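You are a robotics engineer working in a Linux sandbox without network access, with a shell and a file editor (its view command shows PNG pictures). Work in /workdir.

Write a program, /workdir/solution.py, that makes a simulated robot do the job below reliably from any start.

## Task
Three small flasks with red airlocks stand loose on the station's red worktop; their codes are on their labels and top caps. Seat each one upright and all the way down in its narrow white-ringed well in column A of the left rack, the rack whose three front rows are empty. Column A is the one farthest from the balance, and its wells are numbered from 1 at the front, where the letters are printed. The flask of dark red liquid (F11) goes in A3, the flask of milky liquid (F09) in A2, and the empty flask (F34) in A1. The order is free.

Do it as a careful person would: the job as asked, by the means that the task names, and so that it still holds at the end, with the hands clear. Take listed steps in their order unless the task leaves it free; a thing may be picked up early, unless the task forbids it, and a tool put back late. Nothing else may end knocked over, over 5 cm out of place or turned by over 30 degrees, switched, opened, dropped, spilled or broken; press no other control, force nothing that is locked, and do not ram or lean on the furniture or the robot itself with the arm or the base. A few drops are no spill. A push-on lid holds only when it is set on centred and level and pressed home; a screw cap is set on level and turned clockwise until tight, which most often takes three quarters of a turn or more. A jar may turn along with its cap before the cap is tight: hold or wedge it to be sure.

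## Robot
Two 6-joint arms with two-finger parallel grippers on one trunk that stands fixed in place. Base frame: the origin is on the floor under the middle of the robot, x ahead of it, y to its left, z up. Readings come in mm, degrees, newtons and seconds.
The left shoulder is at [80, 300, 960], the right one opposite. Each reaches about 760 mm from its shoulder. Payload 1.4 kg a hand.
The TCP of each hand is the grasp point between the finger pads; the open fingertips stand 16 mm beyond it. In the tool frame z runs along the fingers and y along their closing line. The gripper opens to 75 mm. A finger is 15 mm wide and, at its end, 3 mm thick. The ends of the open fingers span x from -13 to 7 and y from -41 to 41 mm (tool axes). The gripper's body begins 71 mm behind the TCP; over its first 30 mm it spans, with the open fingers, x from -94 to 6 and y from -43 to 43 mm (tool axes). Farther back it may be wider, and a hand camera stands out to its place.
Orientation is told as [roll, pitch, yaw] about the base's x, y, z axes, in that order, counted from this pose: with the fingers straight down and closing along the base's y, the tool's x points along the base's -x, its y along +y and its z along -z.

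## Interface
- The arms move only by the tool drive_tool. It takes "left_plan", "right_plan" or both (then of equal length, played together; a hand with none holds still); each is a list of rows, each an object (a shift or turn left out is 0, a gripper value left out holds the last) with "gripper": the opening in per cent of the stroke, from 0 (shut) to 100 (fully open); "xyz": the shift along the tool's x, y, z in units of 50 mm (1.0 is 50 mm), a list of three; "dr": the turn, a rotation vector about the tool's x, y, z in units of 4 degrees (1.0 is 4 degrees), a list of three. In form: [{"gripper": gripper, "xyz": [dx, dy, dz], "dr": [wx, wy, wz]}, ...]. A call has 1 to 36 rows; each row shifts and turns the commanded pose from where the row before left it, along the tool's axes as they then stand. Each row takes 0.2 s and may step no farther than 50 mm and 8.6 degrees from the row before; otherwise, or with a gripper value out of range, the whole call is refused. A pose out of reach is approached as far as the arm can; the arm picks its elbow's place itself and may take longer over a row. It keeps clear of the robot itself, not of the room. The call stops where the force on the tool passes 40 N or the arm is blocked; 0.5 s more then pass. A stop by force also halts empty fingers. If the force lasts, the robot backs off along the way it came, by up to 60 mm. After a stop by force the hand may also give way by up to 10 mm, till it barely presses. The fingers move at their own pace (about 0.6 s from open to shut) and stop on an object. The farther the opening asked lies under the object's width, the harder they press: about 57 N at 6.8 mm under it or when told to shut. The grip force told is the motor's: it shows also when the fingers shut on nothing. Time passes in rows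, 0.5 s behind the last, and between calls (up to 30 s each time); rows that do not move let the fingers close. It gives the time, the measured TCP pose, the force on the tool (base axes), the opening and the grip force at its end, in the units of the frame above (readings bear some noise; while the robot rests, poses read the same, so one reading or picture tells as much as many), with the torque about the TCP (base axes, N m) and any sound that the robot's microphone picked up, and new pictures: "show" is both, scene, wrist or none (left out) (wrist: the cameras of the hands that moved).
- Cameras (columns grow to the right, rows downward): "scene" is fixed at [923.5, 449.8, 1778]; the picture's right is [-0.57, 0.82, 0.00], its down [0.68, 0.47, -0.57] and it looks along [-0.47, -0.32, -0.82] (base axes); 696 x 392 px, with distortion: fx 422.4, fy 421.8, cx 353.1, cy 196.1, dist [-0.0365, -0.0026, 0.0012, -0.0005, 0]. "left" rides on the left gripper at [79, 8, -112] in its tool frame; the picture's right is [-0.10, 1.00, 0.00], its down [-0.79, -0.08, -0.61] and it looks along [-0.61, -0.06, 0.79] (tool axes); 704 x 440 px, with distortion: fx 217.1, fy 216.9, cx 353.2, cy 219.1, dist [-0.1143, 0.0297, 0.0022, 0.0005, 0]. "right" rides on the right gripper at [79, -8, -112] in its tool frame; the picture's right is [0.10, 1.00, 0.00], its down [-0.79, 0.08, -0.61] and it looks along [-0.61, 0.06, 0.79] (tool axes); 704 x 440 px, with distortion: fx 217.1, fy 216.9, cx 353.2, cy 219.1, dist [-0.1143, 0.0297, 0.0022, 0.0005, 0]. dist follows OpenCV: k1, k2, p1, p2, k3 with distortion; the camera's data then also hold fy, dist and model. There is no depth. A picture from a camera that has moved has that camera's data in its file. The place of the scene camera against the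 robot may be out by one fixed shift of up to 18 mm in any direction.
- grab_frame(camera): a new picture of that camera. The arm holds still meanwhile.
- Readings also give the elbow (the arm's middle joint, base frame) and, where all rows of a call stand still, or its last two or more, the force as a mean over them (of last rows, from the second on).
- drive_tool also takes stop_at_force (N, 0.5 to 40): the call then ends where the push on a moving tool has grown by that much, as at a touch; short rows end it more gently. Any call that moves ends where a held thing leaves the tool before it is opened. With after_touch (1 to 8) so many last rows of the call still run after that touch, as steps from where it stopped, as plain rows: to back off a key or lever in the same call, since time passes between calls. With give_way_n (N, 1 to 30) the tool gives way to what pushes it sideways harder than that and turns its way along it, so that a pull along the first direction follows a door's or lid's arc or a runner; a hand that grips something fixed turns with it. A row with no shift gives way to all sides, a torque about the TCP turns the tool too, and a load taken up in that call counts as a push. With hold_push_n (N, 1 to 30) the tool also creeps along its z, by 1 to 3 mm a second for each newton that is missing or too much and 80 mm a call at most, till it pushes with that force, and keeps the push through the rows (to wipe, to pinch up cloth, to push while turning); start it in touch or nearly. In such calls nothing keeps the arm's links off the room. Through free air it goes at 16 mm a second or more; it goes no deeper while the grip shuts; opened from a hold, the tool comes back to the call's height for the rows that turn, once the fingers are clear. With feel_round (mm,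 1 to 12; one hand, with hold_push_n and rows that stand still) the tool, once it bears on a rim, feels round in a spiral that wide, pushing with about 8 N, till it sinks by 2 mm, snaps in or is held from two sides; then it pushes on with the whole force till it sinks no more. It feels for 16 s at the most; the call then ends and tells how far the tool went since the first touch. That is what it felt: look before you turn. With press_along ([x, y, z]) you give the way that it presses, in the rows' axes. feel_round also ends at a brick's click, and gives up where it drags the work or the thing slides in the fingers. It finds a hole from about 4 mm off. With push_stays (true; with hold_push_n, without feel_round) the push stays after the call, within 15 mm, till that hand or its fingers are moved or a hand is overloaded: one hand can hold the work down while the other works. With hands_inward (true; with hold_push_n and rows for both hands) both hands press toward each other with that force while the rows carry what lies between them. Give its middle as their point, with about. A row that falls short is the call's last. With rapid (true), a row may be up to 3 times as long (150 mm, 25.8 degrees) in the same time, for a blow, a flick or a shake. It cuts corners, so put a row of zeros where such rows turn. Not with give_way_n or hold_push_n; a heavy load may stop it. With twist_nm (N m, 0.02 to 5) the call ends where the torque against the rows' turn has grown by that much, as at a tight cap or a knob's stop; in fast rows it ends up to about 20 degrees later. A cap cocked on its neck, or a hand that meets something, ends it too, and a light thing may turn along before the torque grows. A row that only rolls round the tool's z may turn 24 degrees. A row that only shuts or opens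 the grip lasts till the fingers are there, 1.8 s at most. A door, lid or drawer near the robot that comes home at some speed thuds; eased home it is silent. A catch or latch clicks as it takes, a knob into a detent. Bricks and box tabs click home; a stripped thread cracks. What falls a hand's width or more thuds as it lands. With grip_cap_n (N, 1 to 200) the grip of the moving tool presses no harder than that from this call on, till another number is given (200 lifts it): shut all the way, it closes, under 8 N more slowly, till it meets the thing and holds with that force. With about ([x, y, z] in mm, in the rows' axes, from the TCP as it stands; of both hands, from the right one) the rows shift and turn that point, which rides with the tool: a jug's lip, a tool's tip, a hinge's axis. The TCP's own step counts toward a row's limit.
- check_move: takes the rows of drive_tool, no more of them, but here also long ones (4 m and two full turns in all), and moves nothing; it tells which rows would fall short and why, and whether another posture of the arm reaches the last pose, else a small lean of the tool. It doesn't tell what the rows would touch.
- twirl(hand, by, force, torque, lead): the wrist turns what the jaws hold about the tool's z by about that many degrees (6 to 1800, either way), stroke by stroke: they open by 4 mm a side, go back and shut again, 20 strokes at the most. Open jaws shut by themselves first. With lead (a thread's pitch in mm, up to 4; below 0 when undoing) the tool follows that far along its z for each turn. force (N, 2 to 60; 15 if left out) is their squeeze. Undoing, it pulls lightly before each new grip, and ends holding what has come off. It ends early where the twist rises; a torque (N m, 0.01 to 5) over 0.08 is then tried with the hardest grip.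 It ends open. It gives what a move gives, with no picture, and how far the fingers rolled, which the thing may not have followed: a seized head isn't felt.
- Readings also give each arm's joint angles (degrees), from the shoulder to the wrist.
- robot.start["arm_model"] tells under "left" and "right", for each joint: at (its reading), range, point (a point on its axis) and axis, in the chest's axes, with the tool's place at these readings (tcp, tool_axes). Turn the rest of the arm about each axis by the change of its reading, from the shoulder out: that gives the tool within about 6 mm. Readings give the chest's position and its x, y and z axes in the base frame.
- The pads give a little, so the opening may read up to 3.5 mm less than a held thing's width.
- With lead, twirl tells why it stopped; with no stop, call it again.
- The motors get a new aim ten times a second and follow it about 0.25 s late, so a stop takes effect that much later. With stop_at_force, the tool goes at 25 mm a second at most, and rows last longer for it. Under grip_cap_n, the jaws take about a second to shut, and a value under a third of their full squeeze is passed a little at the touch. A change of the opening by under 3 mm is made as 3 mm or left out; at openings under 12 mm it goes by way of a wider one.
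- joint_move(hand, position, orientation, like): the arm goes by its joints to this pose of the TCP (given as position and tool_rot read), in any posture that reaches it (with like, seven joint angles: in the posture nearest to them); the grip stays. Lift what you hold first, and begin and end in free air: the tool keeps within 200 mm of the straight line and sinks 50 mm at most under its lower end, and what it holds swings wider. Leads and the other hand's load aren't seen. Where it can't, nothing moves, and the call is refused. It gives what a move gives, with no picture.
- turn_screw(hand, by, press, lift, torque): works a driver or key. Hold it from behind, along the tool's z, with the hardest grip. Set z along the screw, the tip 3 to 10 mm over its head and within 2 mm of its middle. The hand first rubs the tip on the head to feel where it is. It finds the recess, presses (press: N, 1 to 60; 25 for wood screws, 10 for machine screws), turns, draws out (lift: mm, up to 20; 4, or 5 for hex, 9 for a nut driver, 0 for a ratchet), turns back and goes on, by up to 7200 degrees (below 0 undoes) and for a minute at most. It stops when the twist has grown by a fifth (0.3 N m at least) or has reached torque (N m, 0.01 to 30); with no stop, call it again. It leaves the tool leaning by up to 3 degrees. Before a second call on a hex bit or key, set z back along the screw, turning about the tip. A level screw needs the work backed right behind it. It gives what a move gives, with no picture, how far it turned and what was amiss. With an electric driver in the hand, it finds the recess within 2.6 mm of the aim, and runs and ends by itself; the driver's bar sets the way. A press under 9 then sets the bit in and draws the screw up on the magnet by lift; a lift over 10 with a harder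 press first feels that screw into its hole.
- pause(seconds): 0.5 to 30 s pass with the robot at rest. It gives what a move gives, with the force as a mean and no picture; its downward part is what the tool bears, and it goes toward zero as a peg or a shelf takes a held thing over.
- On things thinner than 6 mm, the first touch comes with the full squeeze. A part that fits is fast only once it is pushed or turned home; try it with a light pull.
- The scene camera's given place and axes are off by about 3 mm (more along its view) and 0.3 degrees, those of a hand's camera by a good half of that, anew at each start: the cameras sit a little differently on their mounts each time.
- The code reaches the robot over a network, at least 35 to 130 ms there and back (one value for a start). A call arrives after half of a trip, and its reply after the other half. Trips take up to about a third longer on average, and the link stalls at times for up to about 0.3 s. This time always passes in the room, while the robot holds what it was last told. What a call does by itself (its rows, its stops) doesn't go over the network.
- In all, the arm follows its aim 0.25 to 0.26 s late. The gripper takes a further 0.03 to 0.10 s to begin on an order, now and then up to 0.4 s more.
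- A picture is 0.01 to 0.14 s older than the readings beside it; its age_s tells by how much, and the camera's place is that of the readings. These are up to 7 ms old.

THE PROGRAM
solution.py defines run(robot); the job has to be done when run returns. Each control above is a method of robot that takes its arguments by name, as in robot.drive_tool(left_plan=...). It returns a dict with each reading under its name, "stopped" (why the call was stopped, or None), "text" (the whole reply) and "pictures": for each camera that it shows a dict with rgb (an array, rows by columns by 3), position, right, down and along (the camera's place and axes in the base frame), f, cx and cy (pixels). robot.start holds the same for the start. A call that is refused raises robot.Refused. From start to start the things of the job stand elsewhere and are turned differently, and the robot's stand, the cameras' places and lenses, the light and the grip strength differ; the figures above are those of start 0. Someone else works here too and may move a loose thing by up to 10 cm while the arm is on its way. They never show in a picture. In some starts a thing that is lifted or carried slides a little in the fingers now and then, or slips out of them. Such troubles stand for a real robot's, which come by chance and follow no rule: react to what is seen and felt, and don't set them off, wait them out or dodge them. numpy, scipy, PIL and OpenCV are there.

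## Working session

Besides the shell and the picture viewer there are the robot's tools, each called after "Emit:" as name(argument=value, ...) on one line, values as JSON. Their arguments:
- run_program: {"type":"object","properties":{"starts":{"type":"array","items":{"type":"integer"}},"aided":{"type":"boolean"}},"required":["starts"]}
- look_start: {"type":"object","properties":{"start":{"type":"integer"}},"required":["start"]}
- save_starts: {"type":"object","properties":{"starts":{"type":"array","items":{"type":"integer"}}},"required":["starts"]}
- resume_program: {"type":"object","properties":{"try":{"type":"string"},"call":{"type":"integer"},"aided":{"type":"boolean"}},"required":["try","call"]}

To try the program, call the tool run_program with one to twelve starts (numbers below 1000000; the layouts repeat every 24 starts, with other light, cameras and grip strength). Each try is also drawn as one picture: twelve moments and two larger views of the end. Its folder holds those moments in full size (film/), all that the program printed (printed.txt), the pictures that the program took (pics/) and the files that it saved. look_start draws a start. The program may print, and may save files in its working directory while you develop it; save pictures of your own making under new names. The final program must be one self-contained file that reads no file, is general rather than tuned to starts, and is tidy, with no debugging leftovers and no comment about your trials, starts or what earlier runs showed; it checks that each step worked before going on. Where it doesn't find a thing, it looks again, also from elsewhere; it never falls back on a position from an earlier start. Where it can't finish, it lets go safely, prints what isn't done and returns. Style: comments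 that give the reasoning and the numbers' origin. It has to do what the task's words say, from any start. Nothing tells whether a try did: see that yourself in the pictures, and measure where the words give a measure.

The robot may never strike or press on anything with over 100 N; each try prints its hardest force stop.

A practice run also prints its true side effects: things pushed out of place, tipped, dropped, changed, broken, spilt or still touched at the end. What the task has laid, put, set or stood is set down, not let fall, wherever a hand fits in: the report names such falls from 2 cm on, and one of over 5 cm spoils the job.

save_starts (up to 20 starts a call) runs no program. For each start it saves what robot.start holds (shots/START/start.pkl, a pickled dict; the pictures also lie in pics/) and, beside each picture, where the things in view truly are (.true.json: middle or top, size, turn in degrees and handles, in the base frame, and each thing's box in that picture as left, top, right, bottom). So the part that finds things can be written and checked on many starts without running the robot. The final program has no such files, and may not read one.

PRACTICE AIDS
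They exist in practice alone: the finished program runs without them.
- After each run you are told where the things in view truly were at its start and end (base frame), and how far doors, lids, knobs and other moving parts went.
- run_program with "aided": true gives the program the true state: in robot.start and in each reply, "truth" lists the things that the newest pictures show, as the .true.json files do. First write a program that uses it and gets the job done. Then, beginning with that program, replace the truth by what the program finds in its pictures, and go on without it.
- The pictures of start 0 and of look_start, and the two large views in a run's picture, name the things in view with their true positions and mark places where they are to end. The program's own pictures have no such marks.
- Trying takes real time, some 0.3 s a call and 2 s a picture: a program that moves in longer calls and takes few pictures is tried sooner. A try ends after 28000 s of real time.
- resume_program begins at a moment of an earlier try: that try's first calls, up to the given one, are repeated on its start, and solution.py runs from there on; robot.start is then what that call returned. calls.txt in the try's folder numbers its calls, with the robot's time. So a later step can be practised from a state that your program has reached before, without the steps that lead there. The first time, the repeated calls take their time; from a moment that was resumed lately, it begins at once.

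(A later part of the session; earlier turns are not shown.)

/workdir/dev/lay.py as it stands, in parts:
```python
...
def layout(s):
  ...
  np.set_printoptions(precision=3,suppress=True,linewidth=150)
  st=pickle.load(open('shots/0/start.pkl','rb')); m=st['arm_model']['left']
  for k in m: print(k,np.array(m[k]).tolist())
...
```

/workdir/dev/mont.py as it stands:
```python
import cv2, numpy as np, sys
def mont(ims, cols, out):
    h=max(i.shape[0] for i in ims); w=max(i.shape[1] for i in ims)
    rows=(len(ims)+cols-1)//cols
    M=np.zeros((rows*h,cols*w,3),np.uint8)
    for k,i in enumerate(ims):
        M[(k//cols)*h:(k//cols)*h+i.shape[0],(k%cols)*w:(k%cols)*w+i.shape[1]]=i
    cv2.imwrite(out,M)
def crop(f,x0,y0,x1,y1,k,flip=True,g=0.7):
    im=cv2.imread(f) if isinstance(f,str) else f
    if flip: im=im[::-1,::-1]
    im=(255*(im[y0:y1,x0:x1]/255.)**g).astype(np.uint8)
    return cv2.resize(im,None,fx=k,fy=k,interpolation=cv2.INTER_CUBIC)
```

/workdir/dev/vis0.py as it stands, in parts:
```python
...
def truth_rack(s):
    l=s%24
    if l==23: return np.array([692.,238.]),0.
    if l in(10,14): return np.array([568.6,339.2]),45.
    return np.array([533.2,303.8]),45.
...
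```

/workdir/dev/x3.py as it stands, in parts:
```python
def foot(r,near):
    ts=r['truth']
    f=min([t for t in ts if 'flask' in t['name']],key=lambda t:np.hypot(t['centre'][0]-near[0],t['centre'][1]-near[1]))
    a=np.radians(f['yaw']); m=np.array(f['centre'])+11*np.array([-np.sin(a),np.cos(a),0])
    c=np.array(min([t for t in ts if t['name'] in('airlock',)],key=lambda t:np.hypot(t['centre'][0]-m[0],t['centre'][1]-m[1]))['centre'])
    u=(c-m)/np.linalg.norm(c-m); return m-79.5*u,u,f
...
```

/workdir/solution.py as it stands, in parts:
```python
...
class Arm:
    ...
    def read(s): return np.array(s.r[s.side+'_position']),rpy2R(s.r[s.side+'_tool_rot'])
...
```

View /workdir/dev/a.png

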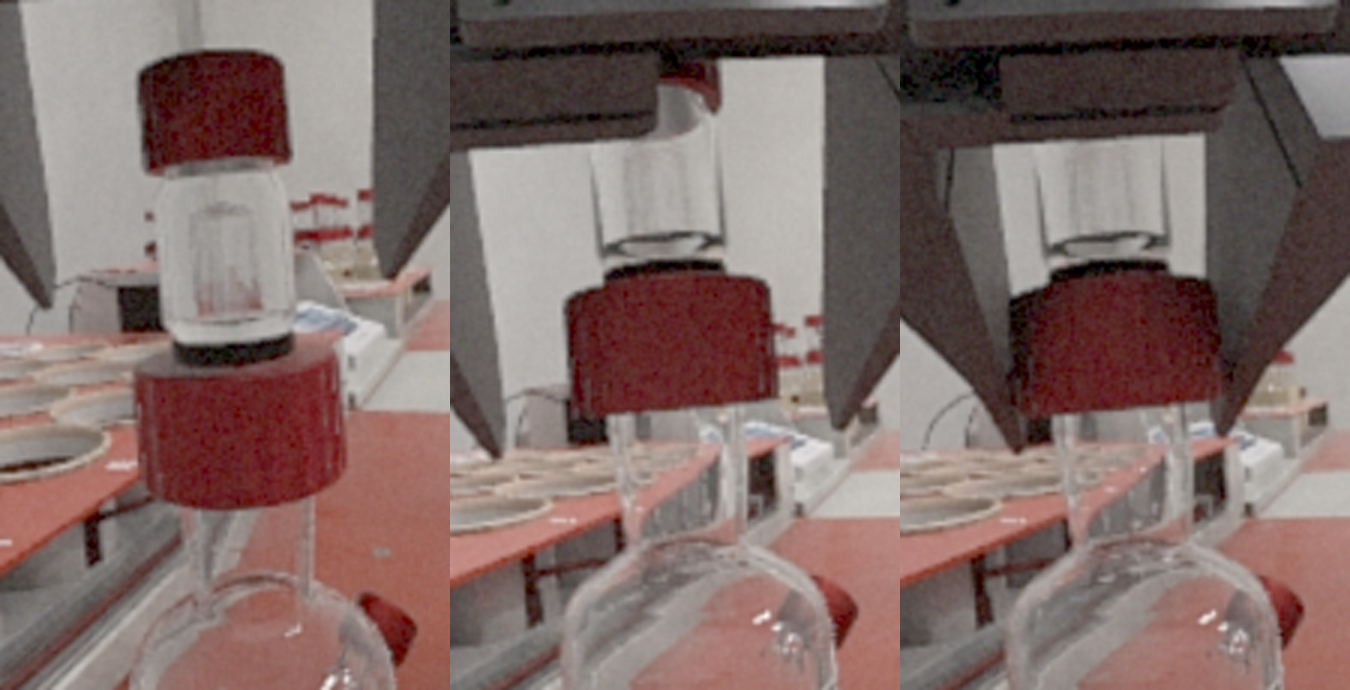

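```bash
mkdir -p /workdir/dev/parts; cd /workdir/dev; cat > parts/1_head.py <<'E'
"""Seat three loose flasks in column A of the left rack.

The arms' readings are off by degrees, and a well leaves only 3 mm around a flask.  So everything
is measured against the rack: the rings of its wells tell where a hand camera truly is, and these
sightings calibrate the arm.  A flask is gripped from the side by the red collar of its airlock,
carried upright, and lowered into its well by feel.

Lengths are in mm and angles in degrees.  Places are given in the rack's frame: the origin is on
the floor under well A1, x runs along column A toward the back, y to the left, z up.  A pose is a
4 x 4 matrix.  A stance is an unrolled hand pose: (x, y, z, heading, pitch below the horizontal).
"""
import itertools

import cv2
import numpy as np
from scipy.optimize import least_squares
from scipy.spatial.transform import Rotation

# The job: the row of column A, counted from 0, that each flask belongs in.
ROWS = {"F11": 2, "F09": 1, "F34": 0}

# The station, as measured in pictures and by touch.
TABLE_Z = 860.0
WELL_FLOOR_Z = 893.0
WELL_MOUTH_Z = 950.0            # a foot that misses its well comes to rest here
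RING_Z = 957.0
WELL_PITCH = 89.0
RACK_BOX = np.array([[-75.0, -480.0], [520.0, 78.0]])       # outline of the rack's plate
WORKTOP = np.array([[-420.0, -620.0], [-85.0, 220.0]])      # where loose flasks are looked for

# A flask's parts as (radius, bottom, top), with heights over its foot.  The vent caps of the
# three flasks sit up to 6 mm apart in height; CAP is their mean.
BODY = (29.0, 0.0, 118.0)
COLLAR = (22.0, 139.0, 167.0)
CAP = (16.0, 208.0, 230.0)
GRIP_HEIGHT = 153.0             # the middle of the collar

X, Y, Z = np.eye(3)
RANDOM = np.random.default_rng(0)


class Trouble(Exception):
    """A step did not work out."""


# ---------------------------------------------------------------------------------------- poses

def rigid(place=(0, 0, 0), axes=np.eye(3)):
    """Pose from a place and a rotation matrix.  Like all pose helpers, it takes arrays of them."""
    place = np.asarray(place, float)
    pose = np.zeros(np.broadcast_shapes(place.shape[:-1], axes.shape[:-2]) + (4, 4))
    pose[..., :3, :3], pose[..., :3, 3], pose[..., 3, 3] = axes, place, 1
    return pose


def twist(change):
    """Pose from six numbers: a shift and a rotation vector."""
    change = np.asarray(change, float)
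    axes = Rotation.from_rotvec(change.reshape(-1, 6)[:, 3:], degrees=True).as_matrix()
    return rigid(change[..., :3], axes.reshape(change.shape[:-1] + (3, 3)))


def between(first, second):
    """The six numbers that lead from the first pose to the second, in the first one's axes."""
    step = np.linalg.inv(first) @ second
    turn = Rotation.from_matrix(step[..., :3, :3].reshape(-1, 3, 3)).as_rotvec(degrees=True)
    return np.concatenate([step[..., :3, 3], turn.reshape(step.shape[:-2] + (3,))], -1)


def spin(axis, angle):
    turn = np.multiply.outer(angle, axis)
    return twist(np.concatenate([0 * turn, turn], -1))


def carry(pose, points):
    """Points (n, 3) given in a pose's frame, in the frame around it."""
    return points @ np.swapaxes(pose[..., :3, :3], -1, -2) + pose[..., None, :3, 3]


def hand_pose(stance):
    stance = np.asarray(stance, float)
    return rigid(stance[..., :3]) @ spin(Z, stance[..., 3]) @ spin(Y, 90 + stance[..., 4])


def stance_of(pose):
    fingers = pose[:3, 2]
    angles = np.degrees([np.arctan2(fingers[1], fingers[0]), -np.arcsin(fingers[2])])
    return np.r_[pose[:3, 3], angles]


def unit(vectors):
    return vectors / (np.linalg.norm(vectors, axis=-1, keepdims=True) + 1e-9)


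def level(angle):
    """Horizontal unit vectors with these headings."""
    angle = np.radians(angle)
    return np.stack([np.cos(angle), np.sin(angle), 0 * angle], -1)


def well(row, column=0):
    return np.array([row * WELL_PITCH, -column * WELL_PITCH, 0.0])


# ----------------------------------------------------------------------------------- kinematics

# Link lengths from robot.start["arm_model"].  The arm's own frame lies on its first axis at the
# shoulder's height.  The joints: swing, shoulder, elbow, wrist pitch, wrist yaw, roll.
ARM_ORIGIN = {"left": (60, 300, 960), "right": (60, -300, 960)}
SHOULDER, UPPER_ARM, FOREARM, WRIST = 20.0, 264.0, (-60.0, 0.0, 245.0), 74.0
TOOL = np.array([44.0, 0.0, 166.4])
ELBOW_KINK = np.degrees(np.arctan2(-FOREARM[0], FOREARM[2]))
# The joints' ranges, less a margin; the elbow stays 20 degrees short of straight, since the
# drive follows poorly near full stretch.
JOINT_LOW = np.array([-100, -62, ELBOW_KINK + 20, -80, -70, -100])
JOINT_HIGH = np.array([100, 105, 160, 82, 70, 100])


def forward(joints):
    swing, shoulder, elbow, pitch, yaw, roll = np.moveaxis(joints, -1, 0)
    return (spin(Z, swing) @ rigid(SHOULDER * X) @ spin(Y, shoulder) @ rigid(UPPER_ARM * Z)
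            @ spin(Y, elbow) @ rigid(FOREARM) @ spin(Y, pitch) @ rigid(WRIST * Z)
            @ spin(X, yaw) @ spin(Z, roll) @ rigid(TOOL))


def inverse(pose):
    """The elbow-up joint angles for a pose; out of reach, the elbow comes out straight."""
    centre = pose[..., :3, 3] - pose[..., :3, :3] @ TOOL
    swing = np.arctan2(centre[..., 1], centre[..., 0])
    axes = (spin(Z, -np.degrees(swing)) @ pose)[..., :3, :3]
    slope = np.arctan2(axes[..., 0, 2], axes[..., 2, 2]) % (2 * np.pi)
    out = np.hypot(centre[..., 0], centre[..., 1]) - SHOULDER - WRIST * np.sin(slope)
    up = centre[..., 2] - WRIST * np.cos(slope)
    fore = np.linalg.norm(FOREARM)
    bend = np.arccos(np.clip((out ** 2 + up ** 2 - UPPER_ARM ** 2 - fore ** 2)
                             / (2 * UPPER_ARM * fore), -1, 1))
    shoulder = np.arctan2(out, up) - np.arctan2(fore * np.sin(bend), UPPER_ARM + fore * np.cos(bend))
    elbow = bend + np.radians(ELBOW_KINK)
    return np.degrees(np.stack([swing, shoulder, elbow, slope - shoulder - elbow,
                                -np.arcsin(axes[..., 1, 2]),
                                np.arctan2(axes[..., 1, 0], axes[..., 1, 1])], -1))


def levers(joints):
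    """Each joint's lever arm, in metres, for a weight at the TCP that turns it forward."""
    nudged = forward(joints[..., None, :] + 0.1 * np.eye(6))[..., 2, 3]
    return (forward(joints)[..., 2, 3, None] - nudged) / np.radians(0.1) / 1000


class Calibration:
    """Where an arm truly is, given its readings, learned from sightings of the rack.

    The unknowns, six of each: the pose of the arm's frame, offsets of the joints, an offset of
    the tool, the joints' flex under the arm's own weight (per metre of lever) and their flex
    under a load (per newton metre).  SPREAD is the size expected of each.  This model explains
    the sightings to about SCATTER.
    """
    SPREAD = np.array([[60, 60, 10, 0.5, 0.5, 8], [2] * 6, [5, 5, 5, 2, 2, 2], [3] * 6,
                       [0.5] * 6]).ravel()
    SCATTER = np.array([1.0, 1.0, 1.0, 0.15, 0.15, 0.15])

    def __init__(self, origin):
        self.origin = origin
        self.values = np.zeros(len(self.SPREAD))
        self.covariance = np.diag(self.SPREAD ** 2)
        self.sightings = []

    def pose(self, joints, load=0.0, values=None):
        values = self.values if values is None else values
        frame, offset, tool, flex, give = np.split(values, 5, axis=-1)
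        bent = joints + offset + levers(joints) * (flex + np.asarray(load)[..., None] * give)
        return self.origin @ twist(frame) @ forward(bent) @ twist(tool)

    def joints(self, pose, load=0.0, rounds=4):
        """The readings at which the tool truly has this pose."""
        aim = np.linalg.inv(self.origin @ twist(self.values[:6])) @ pose
        for _ in range(rounds):
            joints = inverse(aim)
            aim = forward(joints) @ np.linalg.inv(self.pose(joints, load)) @ pose
        return inverse(aim)

    def slopes(self, joints, load):
        """How the tool's pose (six numbers in its own axes) changes with each unknown."""
        nudged = self.values + 0.01 * np.eye(len(self.values))
        return between(self.pose(joints, load), self.pose(joints, load, nudged)).T / 0.01

    def doubt(self, joints, load):
        slopes = self.slopes(joints, load)
        return slopes @ self.covariance @ slopes.T + np.diag(self.SCATTER ** 2)

    def learn(self, joints, load, pose, covariance):
        """Add a sighting and fit the unknowns anew; one that fits badly counts for less."""
        self.sightings.append((joints, load, pose,
                               np.linalg.inv(covariance + np.diag(self.SCATTER ** 2))))
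        for turn in range(3):
            normal, pull = np.diag(self.SPREAD ** -2.0), -self.values / self.SPREAD ** 2
            for joints, load, pose, weight in self.sightings:
                miss, slopes = between(self.pose(joints, load), pose), self.slopes(joints, load)
                if turn:
                    weight = weight / (1 + miss @ weight @ miss / 25)
                normal += slopes.T @ weight @ slopes
                pull += slopes.T @ weight @ miss
            self.covariance = np.linalg.inv(normal)
            self.values = self.values + self.covariance @ pull

E
cat > parts/2_vision.py <<'E'

# --------------------------------------------------------------------------------------- vision

class View:
    """A hand camera's picture.  `tool` is the best estimate of the hand's pose at that moment."""

    def __init__(self, picture, read_pose):
        axes = np.array([picture["right"], picture["down"], picture["along"]]).T
        camera = rigid(picture["position"], Rotation.from_matrix(axes).as_matrix())
        self.mount = np.linalg.inv(read_pose) @ camera
        self.tool = read_pose
        self.focal = np.array([picture["f"], picture["fy"]])
        self.centre = np.array([picture["cx"], picture["cy"]])
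        self.lens = np.array(picture["dist"])
        self.rgb = cv2.GaussianBlur(np.asarray(picture["rgb"], np.float32), (0, 0), 0.6)
        self.red, self.green, blue = cv2.split(self.rgb)
        # About 0.55 on caps and collars, 0.3 on the orange-red worktop and 0 on anything grey,
        # whether the light is warm or cold.
        self.crimson = (self.red - 2 * self.green + blue) / (self.rgb.sum(2) + 8)

    @property
    def eye(self):
        return (self.tool @ self.mount)[:3, 3]

    def project(self, points, tool=None):
        """Pixels of these points, and which of them lie in the picture."""
        camera = (self.tool if tool is None else tool) @ self.mount
        local = carry(np.linalg.inv(camera), points)
        depth = np.maximum(local[..., 2], 1.0)
        x, y = local[..., 0] / depth, local[..., 1] / depth
        square = np.minimum(x * x + y * y, 20)
        k1, k2, p1, p2, k3 = self.lens
        gain = 1 + square * (k1 + square * (k2 + square * k3))
        pixels = np.stack([x * gain + 2 * p1 * x * y + p2 * (square + 2 * x * x),
                           y * gain + 2 * p2 * x * y + p1 * (square + 2 * y * y)], -1)
        pixels = pixels * self.focal + self.centre
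        inside = ((pixels > 2) & (pixels < np.array(self.red.shape[::-1]) - 3)).all(-1)
        return pixels, inside & (depth > 1)

    def rays(self, pixels):
        """Lines of sight through these pixels, in the camera's axes."""
        ideal = cv2.undistortPointsIter(((pixels - self.centre) / self.focal)[:, None], np.eye(3),
                                        self.lens, None, None, (cv2.TERM_CRITERIA_COUNT, 30, 0))
        return np.c_[ideal[:, 0], np.ones(len(pixels))]

    def snap(self, image, points, along, darker, reach):
        """Look for model edges in the picture, up to `reach` pixels from where they are expected.

        Each edge point has a direction `along` the edge and one toward its `darker` side.  Gives
        the pixels found, the edges' normals, which were found and which lie in the picture.
        """
        pixels, inside = self.project(points)
        tangent = unit(self.project(points + along)[0] - pixels)
        normal = tangent[:, ::-1] * [-1, 1]
        normal *= np.sign(((self.project(points + darker)[0] - pixels) * normal).sum(1))[:, None]
        steps = np.arange(-reach - 1, reach + 1.1, 0.5)
        line = pixels[:, None] + steps[:, None] * normal[:, None]
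        profile = sum(sample(image, line + side * tangent[:, None]) for side in (-1, 0, 1)) / 3
        drop, steps = profile[:, :-4] - profile[:, 4:], steps[2:-2]
        best = np.argmax((drop * np.exp(-0.8 * (steps / reach) ** 2))[:, 1:-1], 1) + 1
        before, peak, after = (drop[np.arange(len(best)), best + k] for k in (-1, 0, 1))
        offset = steps[best] + 0.25 * (before - after) / np.minimum(before - 2 * peak + after, -1e-6)
        found = inside & (peak >= before) & (peak >= after) & (peak > 5)    # 5: over the grain
        return pixels + offset[:, None] * normal, normal, found, inside


def sample(image, pixels):
    """The image's values at these pixels, interpolated."""
    flat = pixels.reshape(-1, 2).astype(np.float32)
    grid = np.resize(flat, (len(flat) // 1024 + 1, 1024, 2))    # remap wants a picture's shape
    values = cv2.remap(image, grid, None, cv2.INTER_LINEAR, borderMode=cv2.BORDER_REPLICATE)
    return values.reshape((-1,) + image.shape[2:])[:len(flat)].reshape(pixels.shape[:-1] + image.shape[2:])


def fit_edges(misses, start, spread, reach):
    """Robust least squares on edge distances in pixels, with a prior of this spread around 0."""
    return least_squares(lambda x: np.r_[misses(x), x / spread], start, loss="cauchy",
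                         f_scale=max(0.4, reach / 5), x_scale=spread, max_nfev=12)


# The rack's empty front rows.  Each ring shows four edges, given as (radius, height): its outer
# edge on the far and on the near side, its inner edge on the near side, and the lower end of its
# sleeve on the far side.
FRONT_WELLS = [(row, column) for row in range(3) for column in range(5)]
WHITE_RING = np.array([[43.33, 957.0], [43.07, 956.3], [32.65, 957.0], [32.88, 950.2]])
BEIGE_RING = np.array([[43.74, 957.2], [43.37, 955.7], [40.78, 957.3], [40.87, 938.2]])


def ring_edges(eye):
    """The ring edges that can be seen from here: points, tangents and ways to the darker side."""
    outward = level(np.arange(0, 360, 9.0))
    centres = np.array([well(*place) for place in FRONT_WELLS])
    edges = []
    for centre, (_, column) in zip(centres, FRONT_WELLS):
        ring = BEIGE_RING if column else WHITE_RING
        for kind, (radius, height) in enumerate(ring):
            points = centre + radius * outward + height * Z
            sight = points - eye
            shown = ((sight * outward).sum(1) > 0) == (kind in (0, 3))
            if kind < 2:        # where two rings nearly touch, no red shows between them
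                gaps = np.linalg.norm((points[:, None] - centres)[..., :2], axis=2)
                shown &= (gaps < 50).sum(1) == 1
            else:               # the line of sight has to pass both ends of the sleeve
                other_radius, other_height = ring[5 - kind]
                passes = points + sight * ((other_height - height) * 1.2 / sight[:, 2:])
                shown &= np.linalg.norm((passes - centre)[:, :2], axis=1) < other_radius
            edges.append(np.stack([points, np.cross(Z, outward),
                                   outward if kind < 2 else -outward])[:, shown])
    return np.concatenate(edges, 1)


def rack_match(view, tools):
    """For each of these hand poses, how well the picture shows bright rings around dark holes."""
    outward = level(np.arange(0, 360, 60.0) + 15)
    rings = [well(*place) + (42 if place[1] else 38) * outward + 955 * Z for place in FRONT_WELLS]
    holes = [well(*place) + 12 * outward[::2] + 945 * Z for place in FRONT_WELLS]
    ring_pixels, inside = view.project(np.concatenate(rings), tools)
    bright = sample(np.sqrt(cv2.GaussianBlur(view.green, (0, 0), 1.2)), ring_pixels)
    dark = sample(np.sqrt(view.red), view.project(np.concatenate(holes), tools)[0])
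    shape = (len(tools), len(FRONT_WELLS), -1)
    contrast = bright.reshape(shape).mean(2) - dark.reshape(shape).mean(2)
    # The white rings count double: they tell column A from the others.
    weights = np.array([1 if column else 2 for _, column in FRONT_WELLS])
    return (np.maximum(contrast, 0) * inside.reshape(shape).all(2)) @ weights


def sight_rack(view, doubt):
    """Measure the hand's pose from the rings, starting at view.tool with this covariance.

    Gives the pose, its covariance and the number of edge points that fit, or None.
    """
    expected = view.tool
    centre, spread = np.zeros(6), doubt
    for count in (1500, 400, 400):                  # random search that narrows on its best
        tries = RANDOM.multivariate_normal(centre, spread, count)
        tries[0] = centre
        best = tries[np.argsort(-rack_match(view, expected @ twist(tries)))[:12]]
        centre, spread = best[0], np.cov(best.T) * 0.7 + spread * 0.03
    change, result = centre, None
    for reach in (4, 3, 2, 2, 2):
        view.tool = expected @ twist(change)
        points, along, darker = ring_edges(view.eye)
        pixels, normals, found, inside = view.snap(view.green, points, along, darker, reach)
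        if found.sum() < 80:
            break

        def misses(x):
            return ((view.project(points, expected @ twist(x))[0] - pixels) * normals).sum(1)[found]

        fit = fit_edges(misses, change, np.array([30, 30, 30, 8, 8, 8]), reach)
        change, fitting = fit.x, (np.abs(fit.fun[:-6]) < 0.7).sum()
        # Neighbouring edge points err alike, so each is trusted to 2 pixels only.
        result = expected @ twist(change), 4 * np.linalg.inv(fit.jac.T @ fit.jac), fitting
        if fitting < max(80, 0.33 * inside.sum()):  # a wrong pose fits a quarter by chance
            result = None
    view.tool = expected
    return result


def find_rack(view):
    """Measure the hand's pose with no idea of where the rack stands; gives what sight_rack gives.

    Dark spots with bright surroundings are tried in pairs as wells of column A, under all tilts
    by which the hand may be misread.
    """
    around = cv2.morphologyEx(view.red, cv2.MORPH_CLOSE, np.ones((31, 31)))
    count, labels, stats, spots = cv2.connectedComponentsWithStats(np.uint8(view.red < 0.4 * around))
    rim = cv2.dilate(view.green, np.ones((11, 11)))
    whiteness = [np.median(rim[labels == k]) * (k > 0 and 25 < stats[k, 4] < 5000) for k in range(count)]
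    rays = view.rays(spots[np.argsort(whiteness)[::-1][:14]])
    read_pose, tools = view.tool, []
    for tilt in itertools.product(np.arange(-6.0, 6.5), repeat=2):
        tool = rigid(read_pose[:3, 3]) @ twist([0, 0, 0, *tilt, 0]) @ rigid(axes=read_pose[:3, :3])
        camera = tool @ view.mount
        ways = rays @ camera[:3, :3].T
        ways = ways[ways[:, 2] < -0.1]
        holes = camera[:3, 3] + ways * (950 - camera[2, 3]) / ways[:, 2:]
        for near, far in itertools.permutations(holes, 2):
            heading = np.degrees(np.arctan2(far[1] - near[1], far[0] - near[0]))
            for first, last in itertools.combinations(range(3), 2):
                if abs(np.linalg.norm(far - near) / (last - first) - WELL_PITCH) < 6 and abs(heading) < 100:
                    tools.append(rigid(well(first)) @ spin(Z, -heading) @ rigid(-near * [1, 1, 0]) @ tool)
    results = []
    if tools:
        for index in np.argsort(-rack_match(view, np.array(tools)))[:4]:
            view.tool = tools[index]
            results.append(sight_rack(view, np.diag([5, 5, 5, 1, 1, 1.0]) ** 2))
    view.tool = read_pose
    return max(filter(None, results), key=lambda result: result[2], default=None)

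E
cat > mk.py <<'E'
import glob,sys
src=''.join(open(f).read() for f in sorted(glob.glob('/workdir/dev/parts/*.py')))
open('/workdir/dev/sol.py','w').write(src)
if len(sys.argv)>1:
    open('/workdir/solution.py','w').write(src+''.join(open('/workdir/dev/'+a).read() for a in sys.argv[1:] if a!='final'))
E
cat > t4.py <<'E'
import sys,pickle,time; sys.path.insert(0,'/workdir/dev')
from sol import *
from lay import layout,truth_rack
np.set_printoptions(precision=1,suppress=True,linewidth=170)
def readpose(r,side): return rigid(r[side+'_position'],Rotation.from_euler('xyz',r[side+'_tool_rot'],degrees=True).as_matrix()@np.diag([-1.,1,-1]))
O=pickle.load(open('/workdir/dev/errs2.pkl','rb'))
def survey(s,verbose=True):
    L=pickle.load(open(f'/workdir/runs/009_start{s}/log.pkl','rb')); cal={}; V={}
    for i in [9,10,11,12,13,14,15,16,5,6,7]:
        side=L[i]['side']; r=L[i]['r']; T=readpose(r,side); v=View(r['pictures'][side],T); q=inverse(rigid(-np.array(ARM_ORIGIN[side]))@T); t=time.time()
        if not cal:
            res=find_rack(v)
            if res is None: print(s,'NO RACK'); return
            B=res[0]@np.linalg.inv(T); h=np.degrees(np.arctan2(B[1,0],B[0,0])); B=rigid((res[0][:3,3]-(spin(Z,h)@T)[:3,3])*[1,1,0])@spin(Z,h)
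            cal={k:Calibration(B@rigid(o)) for k,o in ARM_ORIGIN.items()}
        else:
            v.tool=cal[side].pose(q); res=sight_rack(v,cal[side].doubt(q,0.))
        pred=cal[side].pose(q)
        if res is not None:
            cal[side].learn(q,0.,res[0],res[1]); o=O[s,i]; d=between(rigid(o['C'],o['R']),res[0]@v.mount)
            if verbose: print(s,i,side,'n',res[2],'innov',between(pred,res[0]),'sd',np.sqrt(np.diag(res[1])),'old',np.abs(d[:3]).max().round(1),'t %.1f'%(time.time()-t))
        elif verbose: print(s,i,side,'none')
        v.q=q; v.side=side; v.res=res; v.tool=res[0] if res else pred; V[i]=v
    return cal,V
if __name__=='__main__':
    for s in map(int,sys.argv[1:]): survey(s)
E
python mk.py; python t4.py 1 13 23
```

```text
1 9 left n 466 innov [-6.6 -0.  -7.4 -0.3 -1.8  0.2] sd [2.5 3.7 3.7 0.5 0.4 0.3] old 3.3 t 0.5
1 10 left n 450 innov [ 0.4 -4.3  2.6 -0.9  0.5  0.7] sd [2.7 2.6 2.7 0.3 0.2 0.3] old 4.1 t 0.1
1 11 left n 265 innov [ 2.7 -1.9  3.6  0.1  0.4  0.3] sd [3.3 3.1 5.1 0.5 0.5 0.3] old 1.5 t 0.1
1 12 left n 140 innov [ 1.8 -2.4  3.5 -0.5 -0.   0.7] sd [4.4 5.8 9.5 1.1 0.7 0.4] old 4.5 t 0.1
1 13 left n 114 innov [-1.8  3.7 -5.7  0.3  0.  -0.2] sd [ 5.8  8.6 10.9  1.7  0.8  0.5] old 2.1 t 0.1
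1 14 left n 363 innov [ 0.4  3.6 -2.6 -0.1  0.  -0.2] sd [1.1 1.8 1.8 0.4 0.2 0.2] old 0.6 t 0.1
1 15 left n 477 innov [ 0.  -0.1  0.1  0.1 -0.  -0.1] sd [0.9 1.4 1.2 0.3 0.2 0.2] old 1.1 t 0.1
1 16 left n 437 innov [ 0.1  0.3  1.9 -0.1  0.   0.1] sd [2.6 3.3 2.4 0.4 0.3 0.3] old 2.2 t 0.1
1 5 right none
1 6 right none
1 7 right none
13 9 left n 528 innov [-2.5  0.  -2.8  1.7  0.7 -1.5] sd [2.4 3.  3.6 0.4 0.4 0.3] old 3.1 t 0.4
13 10 left n 462 innov [ 7.9  2.8 -2.9 -0.6  0.4  0.3] sd [2.6 3.2 2.9 0.4 0.2 0.3] old 3.4 t 0.1
13 11 left n 334 innov [ 4.4 -3.7  3.6 -0.1  0.3  0.2] sd [2.2 2.7 2.8 0.3 0.3 0.2] old 2.1 t 0.1
13 12 left n 199 innov [ 1.7 -1.2  0.4 -0.1 -0.2  0.3] sd [2.7 4.6 5.8 0.8 0.4 0.2] old 2.9 t 0.1
13 13 left n 142 innov [ 0.8  2.5 -1.6  0.2 -0.  -0.3] sd [3.7 6.9 8.6 1.4 0.5 0.3] old 0.9 t 0.1
13 14 left n 402 innov [-0.8  2.1 -2.5 -0.1  0.1 -0.1] sd [0.9 1.5 1.4 0.3 0.2 0.1] old 0.6 t 0.1
13 15 left n 520 innov [ 0.   0.3 -0.3  0.  -0.  -0.1] sd [0.9 1.2 1.3 0.2 0.2 0.2] old 1.0 t 0.1
13 16 left n 476 innov [-0.7  0.8  1.9 -0.1 -0.1  0.1] sd [1.8 2.6 2.4 0.3 0.2 0.3] old 2.1 t 0.1
13 5 right none
13 6 right none
13 7 right none
23 9 left n 433 innov [-16.2  -0.  -18.3   0.5  -6.9  -0.4] sd [3.8 6.2 6.  0.6 0.4 0.3] old 37.5 t 0.6
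23 10 left n 437 innov [ 0.1 -8.7  6.7  0.   0.1  0.2] sd [3.8 7.  4.4 0.7 0.3 0.3] old 19.5 t 0.1
23 11 left n 498 innov [ 4.  -6.6 -0.9  0.   0.6  0.2] sd [2.3 3.5 3.4 0.5 0.3 0.2] old 30.4 t 0.1
23 12 left n 146 innov [-5.  -4.4 -4.1 -0.3 -0.6 -0.6] sd [ 5.3 11.7  6.2  1.5  0.7  0.3] old 31.6 t 0.1
23 13 left n 122 innov [ 3.2  4.9 -8.4 -0.3  0.3  0.8] sd [ 5.2  4.7 12.7  1.   0.6  0.4] old 30.4 t 0.1
23 14 left n 470 innov [-0.5  1.1 -3.5 -0.5 -0.1 -0.1] sd [1.4 1.5 2.5 0.3 0.2 0.1] old 35.5 t 0.1
23 15 left n 474 innov [-0.  -1.3 -0.8  0.1  0.4  0.1] sd [1.7 2.6 2.8 0.4 0.3 0.1] old 30.5 t 0.1
23 16 left n 397 innov [-2.   0.5  1.3 -0.   0.  -0.2] sd [3.2 6.5 3.4 0.7 0.3 0.2] old 62.1 t 0.1
23 5 right n 423 innov [-7.9 -7.4 -1.2  2.3  0.9  1.7] sd [4.5 7.7 5.3 0.6 0.5 0.4] old 3.9 t 0.1
23 6 right n 360 innov [-4.1  4.  -0.2 -0.4  0.7  0.7] sd [3.4 7.5 6.1 0.7 0.4 0.3] old 2.0 t 0.1
23 7 right n 444 innov [ 6.   3.   1.8  0.1 -0.1  0.3] sd [1.4 2.5 1.8 0.4 0.2 0.1] old 0.7 t 0.1
```

```bash
cd /workdir/dev; cat errs2.py; cat > draw.py <<'E'
from sol import *
from mont import mont
def pic(v,k=1,g=.7):
    im=(255*(np.clip(v.rgb[...,::-1],0,255)/255.)**g).astype(np.uint8); return cv2.resize(im,None,fx=k,fy=k,interpolation=cv2.INTER_CUBIC)
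def dots(im,u,k,col):
    for p in u:
        x,y=int((p[0]+.5)*k),int((p[1]+.5)*k)
        if 0<=x<im.shape[1] and 0<=y<im.shape[0]: im[y,x]=col
def rings(v,k=2,im=None):
    im=pic(v,k) if im is None else im; u,ok=v.project(ring_edges(v.eye)[0]); dots(im,u[ok],k,(0,255,0)); return im
def flip(im): return np.ascontiguousarray(im[::-1,::-1])
E
cat > t5.py <<'E'
from t4 import *
from draw import *
ims=[]
for s,i in [(23,9),(23,11),(13,5),(1,6)]:
    cal,V=survey(s,False); ims.append(flip(rings(V[i]))[420:,300:1100])
mont(ims,2,'a.png')
E
python t5.py
```

```text
import sys; sys.path.insert(0,'dev')
from rack0 import *
np.set_printoptions(precision=1,suppress=True,linewidth=170)
g=pickle.load(open('dev/g.pkl','rb'))[0]; g['w'][:,1]+=2; g['b'][:,1]+=2; g['pitch']=89.1
OUT={}
for s in [1,2,4,5,6,7,9,12,13,14,19,23]:
    L=pickle.load(open(f'runs/009_start{s}/log.pkl','rb')); last={}
    for i,e in enumerate(L):
        if e['tag']!='v': continue
        sd=e['side']; c=Cam(e['r']['pictures'][sd]); Rr=to_rack(c,s)
        tcp=Rr.T@(np.array(e['r'][sd+'_position'])-np.r_[truth_rack(s)[0],0]); Rt=Rr.T@rpy2R(e['r'][sd+'_tool_rot'])
        if sd in last:
            dR=rotv(Rt@last[sd]); c.C=tcp+dR@(c.C-tcp); c.R=dR@c.R; st=[np.arange(-2,2.1,.7)]*3
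        else: st=[np.arange(-7,7.1,1),np.arange(-7,7.1,1),np.arange(-7.5,7.6,1.5)]
        ax=np.array([np.r_[np.cross(a,c.C-tcp),a] for a in c.R.T])*np.pi/180
        coarse(c,g,ax,st)
        r=fit(c,g); dR=c.R@c.R0.T; t2=c.C+dR@(tcp-c.C0)
        if sd not in last: last[sd]=Rt.T@logr(dR)
        OUT[s,i]=dict(side=sd,q=np.array(e['r'][sd+'_joint angles']),dp=Rr@(t2-tcp),dr=Rr@logr(dR),frac=r['frac'],tot=r['tot'],C=c.C,R=c.R,Rt=Rr@Rt)
        if s in (1,2,4,13): print(s,sd[0],OUT[s,i]['q'][[0,1,3,4,5,6]],'frac %.2f'%r['frac'],r['tot'],'tcp err',Rr@(t2-tcp),'rot tool',Rt.T@np.degrees(logr(dR)))
pickle.dump(OUT,open('dev/errs2.pkl','wb'))
```

View /workdir/dev/a.png

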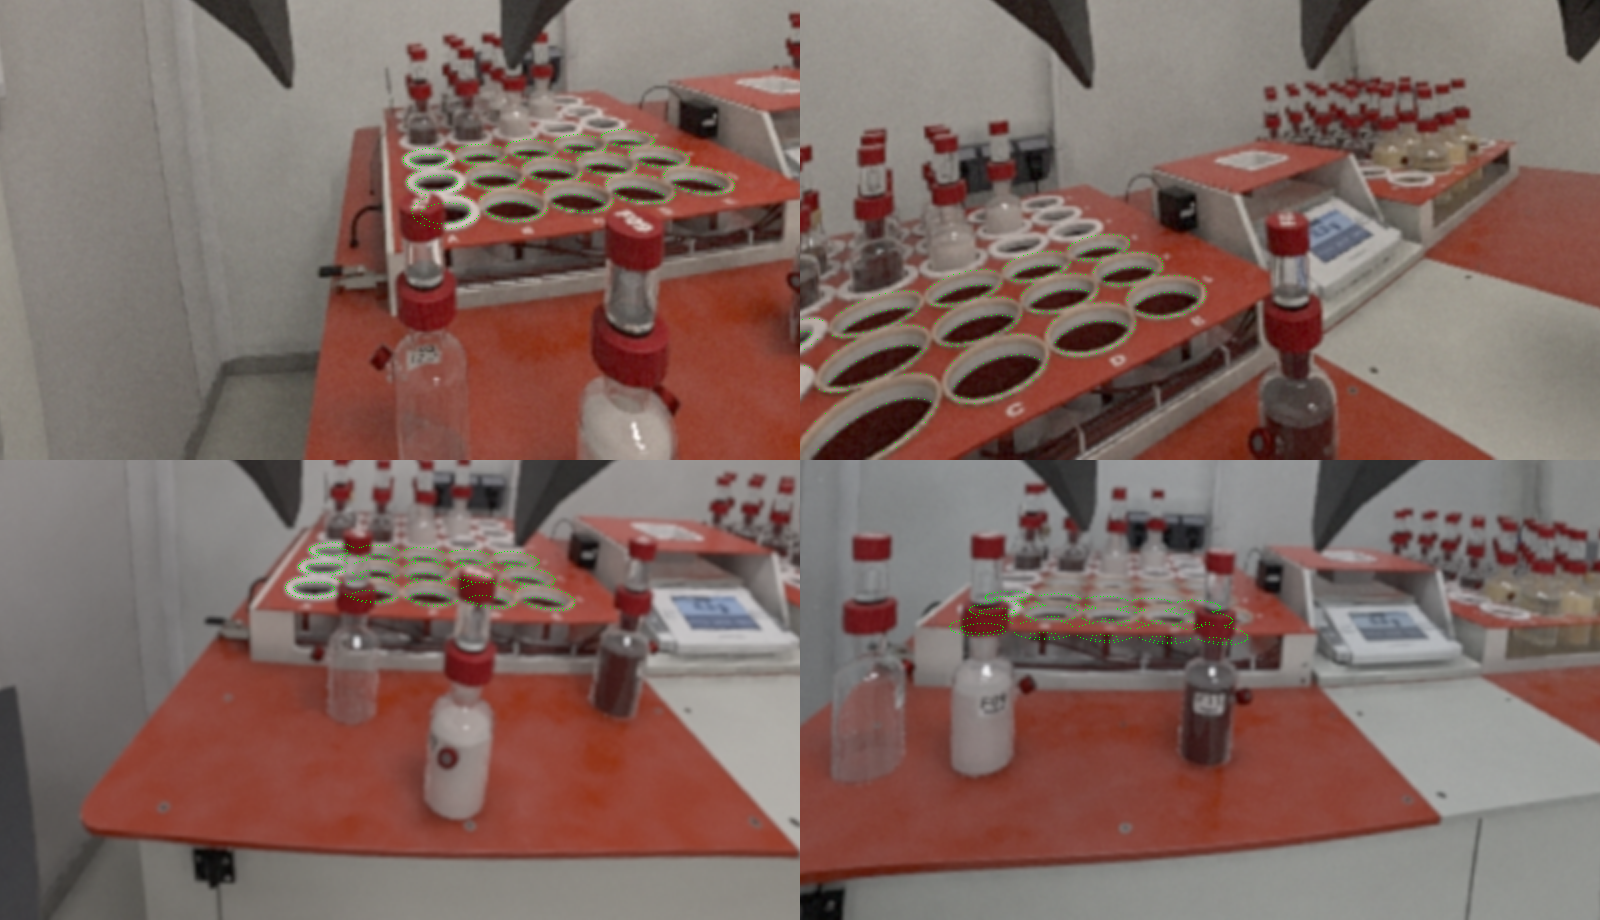

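```bash
cd /workdir/dev; sed -i 's/np.arange(-6.0, 6.5), repeat=2/np.arange(-8.0, 8.5), repeat=2/' parts/2_vision.py; sed -i 's/\[\[60, 60, 10, 0.5, 0.5, 8\]/[[30, 30, 10, 0.5, 0.5, 4]/' parts/1_head.py
cat > parts/3_flasks.py <<'E'

def facing(view, feet, spots):
    """Pixels of spots (toward the camera, to the side, up) on flasks with their feet here."""
    toward = unit((view.eye - feet) * [1, 1, 0])[:, None]
    spots = np.asarray(spots, float)
    return view.project(feet[:, None] + spots[:, :1] * toward + spots[:, 1:2] * np.cross(Z, toward)
                        + spots[:, 2:] * Z)


def flask_match(view, feet, crimson):
    """From 0 to about 0.5: a crimson cap and collar with grey glass between, and less red beside."""
    def mean(*spots):
        pixels, inside = facing(view, feet, spots)
        return np.where(inside.all(1), sample(crimson, pixels).mean(1), np.nan)

    cap = mean((13, -8, 221), (16, 0, 217), (16, 0, 225), (13, 8, 221))
    collar = mean((17, -14, 153), (22, 0, 145), (22, 0, 161), (17, 14, 153))
    glass = mean((13, -5, 190), (14, 0, 180), (14, 0, 198), (13, 5, 190))
    beside = mean((0, -24, 221), (0, 24, 221), (-16, 0, 244), (0, -30, 153), (0, 30, 153))
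    return np.nan_to_num(np.maximum(np.minimum(cap, collar) - 0.7 * np.maximum(glass, 0) - 0.7 * beside, 0))


def spot_flasks(views, feet, count):
    """The best `count` of these possible places of a flask, as (foot, match in each view).

    A flask that is found uses up its pixels, so that lines of sight which cross elsewhere find
    nothing more.
    """
    maps = [view.crimson.copy() for view in views]
    found = []
    for _ in range(count):
        matches = np.array([flask_match(view, feet, image) for view, image in zip(views, maps)])
        best = np.argmax((matches ** 2).sum(0))
        found.append((feet[best], matches[:, best]))
        for view, image in zip(views, maps):
            for radius, *heights in (CAP, COLLAR):
                rim = feet[best] + (radius + 1) * level(np.arange(0, 360, 30.0))
                pixels, inside = view.project(np.concatenate([rim + h * Z for h in heights]))
                if inside.any():
                    cv2.fillConvexPoly(image, cv2.convexHull(np.int32(pixels.round())), 0.2)
        feet = feet[np.linalg.norm(feet - feet[best], axis=1) > 2 * BODY[0]]
    return found


def grid(low, high, step, height):
    xs, ys = (np.arange(a, b + 0.1, step) for a, b in zip(low, high))
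    return np.array([(x, y, height) for x in xs for y in ys])

E
python mk.py; cat > t6.py <<'E'
from t4 import *
def truefl(s):
    o,a=truth_rack(s); B=np.linalg.inv(rigid(np.r_[o,0])@spin(Z,a))
    return {k:carry(B,np.r_[p,860.][None])[0] for k,(p,y) in layout(s).items()}
if __name__=='__main__':
  S={}
  for s in [1,2,4,5,6,7,9,12,13,14,19,23]:
    S[s]=survey(s,False)
  pickle.dump(S,open('S.pkl','wb'))
  for s,(cal,V) in S.items():
    print(s,[V[i].res[2] if V[i].res else 0 for i in V])
    T=truefl(s)
    for ids in [(9,10,14),(9,10,11,14)]:
      vs=[V[i] for i in ids]
      for v in vs: v.tool=cal[v.side].pose(v.q)
      F=spot_flasks(vs,grid(*WORKTOP,5,860),4); txt=''
      for f,m in F:
        k=min(T,key=lambda k:np.linalg.norm(T[k]-f)); txt+=f'{k} {(f-T[k])[:2].round().astype(int)} {(m*100).astype(int)} | '
      print('   ',txt)
E
python t6.py
```

```text
1 [np.int64(466), np.int64(457), np.int64(265), np.int64(138), np.int64(117), np.int64(354), np.int64(474), np.int64(438), 0, 0, np.int64(381)]
    F11 [  2 -14] [44 59  0] | F34 [ 3 -8] [45 50  0] | F09 [ -3 -15] [ 9 45  0] | F34 [ 63 -28] [ 0 24  0] | 
    F11 [  2 -14] [44 59 54  0] | F34 [ 3 -8] [45 50  0  0] | F09 [ -3 -15] [ 9 45  0  0] | F34 [ 63 -28] [ 0 24  0  0] | 
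2 [np.int64(472), np.int64(453), np.int64(362), np.int64(207), np.int64(195), np.int64(425), np.int64(501), np.int64(432), np.int64(376), np.int64(323), np.int64(380)]
    F09 [  1 -18] [61 53  0] | F11 [  2 -15] [49 46  0] | F34 [ 5 -8] [46 37  0] | F11 [147 120] [20  8  0] | 
    F09 [  1 -18] [61 53 52  0] | F11 [  7 -15] [49 46 50  0] | F34 [ 5 -8] [46 37  0  0] | F11 [147 120] [20  8  0  0] | 
4 [np.int64(486), np.int64(497), np.int64(334), np.int64(150), np.int64(90), np.int64(384), np.int64(488), np.int64(459), 0, 0, np.int64(249)]
    F09 [  2 -17] [55 53  0] | F11 [  2 -16] [41 50  0] | F34 [148  57] [23  0  0] | F34 [ 93 -23] [ 0 23  0] | 
    F09 [  2 -17] [55 53 53  0] | F11 [  2 -16] [41 50 51  0] | F34 [148  57] [23  0  0  0] | F34 [ 93 -23] [ 0 23  0  0] | 
5 [np.int64(467), np.int64(442), np.int64(269), np.int64(177), np.int64(108), np.int64(380), np.int64(473), np.int64(412), 0, 0, np.int64(329)]
    F11 [  0 -15] [63 55  0] | F09 [  3 -12] [52 40  0] | F34 [ -4 -11] [ 0 35  0] | F34 [161  89] [24  0  0] | 
    F11 [  0 -15] [63 55 61  0] | F09 [  3 -12] [52 40 50  0] | F34 [ -4 -11] [ 0 35  0  0] | F34 [161  89] [24  0  0  0] | 
6 [np.int64(431), np.int64(383), np.int64(193), 0, np.int64(100), np.int64(329), np.int64(444), np.int64(301), np.int64(338), np.int64(253), np.int64(368)]
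    F11 [ -2 -11] [61 49  0] | F09 [  3 -16] [56 43  0] | F34 [  0 -10] [53  0  0] | F09 [ 73 -66] [16  7  0] | 
    F11 [  3 -11] [60 51 58  0] | F09 [  3 -16] [56 43  0  0] | F34 [  0 -10] [53  0  0  0] | F09 [  -7 -101] [ 0  5 21  0] | 
7 [np.int64(373), np.int64(359), np.int64(214), np.int64(166), np.int64(91), np.int64(340), np.int64(421), np.int64(343), 0, 0, np.int64(317)]
    F11 [  3 -14] [56 47  0] | F34 [ -3 -11] [50 43  0] | F09 [  9 -17] [39 48  0] | F34 [142 174] [25  0  0] | 
    F11 [  3 -14] [56 47 57  0] | F09 [  9 -17] [39 48 52  0] | F34 [ -3 -11] [50 43  0  0] | F34 [142 174] [25  0  0  0] | 
9 [np.int64(439), np.int64(407), np.int64(278), np.int64(129), np.int64(91), np.int64(346), np.int64(465), np.int64(362), 0, 0, np.int64(373)]
    F11 [  5 -13] [54 55 42] | F09 [  1 -16] [55 51  0] | F34 [ 2 -6] [47 46  0] | F11 [-20 -68] [ 0  0 20] | 
    F11 [  5 -13] [54 55 47 42] | F09 [  1 -11] [54 47 59  0] | F34 [ 2 -6] [47 46  0  0] | F11 [-20 -68] [ 0  0  0 20] | 
12 [np.int64(403), np.int64(384), np.int64(195), np.int64(120), np.int64(122), np.int64(332), np.int64(428), np.int64(359), 0, 0, np.int64(338)]
    F09 [  3 -15] [61 60  0] | F11 [  2 -12] [50 40 57] | F34 [  5 -14] [46 56  0] | F34 [ -5 246] [24  0  0] | 
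    F11 [ 2 -7] [51 38 60 54] | F09 [  3 -15] [61 60  0  0] | F34 [  5 -14] [46 56  0  0] | F34 [ -5 246] [24  0  0  0] | 
13 [np.int64(532), np.int64(465), np.int64(332), np.int64(194), np.int64(139), np.int64(405), np.int64(515), np.int64(478), 0, 0, np.int64(379)]
    F11 [  1 -12] [50 50 63] | F09 [  0 -18] [61 52  0] | F34 [  5 -13] [54 48  0] | F34 [ 45 212] [26  0  0] | 
    F11 [  1 -12] [50 50 50 63] | F09 [  0 -13] [60 45 59  0] | F34 [  5 -13] [54 48  0  0] | F34 [ 45 212] [26  0  0  0] | 
14 [np.int64(443), np.int64(395), np.int64(255), np.int64(103), np.int64(145), np.int64(381), np.int64(419), np.int64(351), 0, 0, 0]
    F09 [  8 -21] [57 62  0] | F34 [ 8 -8] [52 54  0] | F11 [  2 -12] [54 44  0] | F34 [-2 87] [ 0 22  0] | 
    F09 [  8 -21] [57 62 44  0] | F11 [  2 -12] [54 44 58  0] | F34 [ 8 -8] [52 54  0  0] | F34 [-2 87] [ 0 22  0  0] | 
19 [np.int64(401), np.int64(381), np.int64(189), np.int64(111), np.int64(119), np.int64(330), np.int64(414), np.int64(330), 0, 0, np.int64(416)]
    F11 [ -2 -14] [60 53  0] | F34 [ 2 -7] [46 61  0] | F09 [  3 -12] [44 46  0] | F34 [ 52 118] [24  0  0] | 
    F11 [ 3 -9] [57 56 59  0] | F34 [ 2 -7] [46 61  0  0] | F09 [  3 -12] [44 46  0  0] | F34 [ 52 118] [24  0  0  0] | 
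23 [np.int64(442), np.int64(431), np.int64(505), np.int64(143), np.int64(119), np.int64(468), np.int64(472), np.int64(402), np.int64(420), np.int64(355), np.int64(449)]
    F11 [ 3 -5] [60 57  0] | F34 [ 6 -3] [60 54  0] | F09 [15 -4] [42 54  0] | F34 [ 126 -113] [ 0  0 31] | 
    F11 [ 13 -10] [57 57 66  0] | F34 [ 6 -3] [60 54  0  0] | F09 [15 -4] [42 54  0  0] | F34 [ 126 -113] [ 0  0  0 31] | 
```

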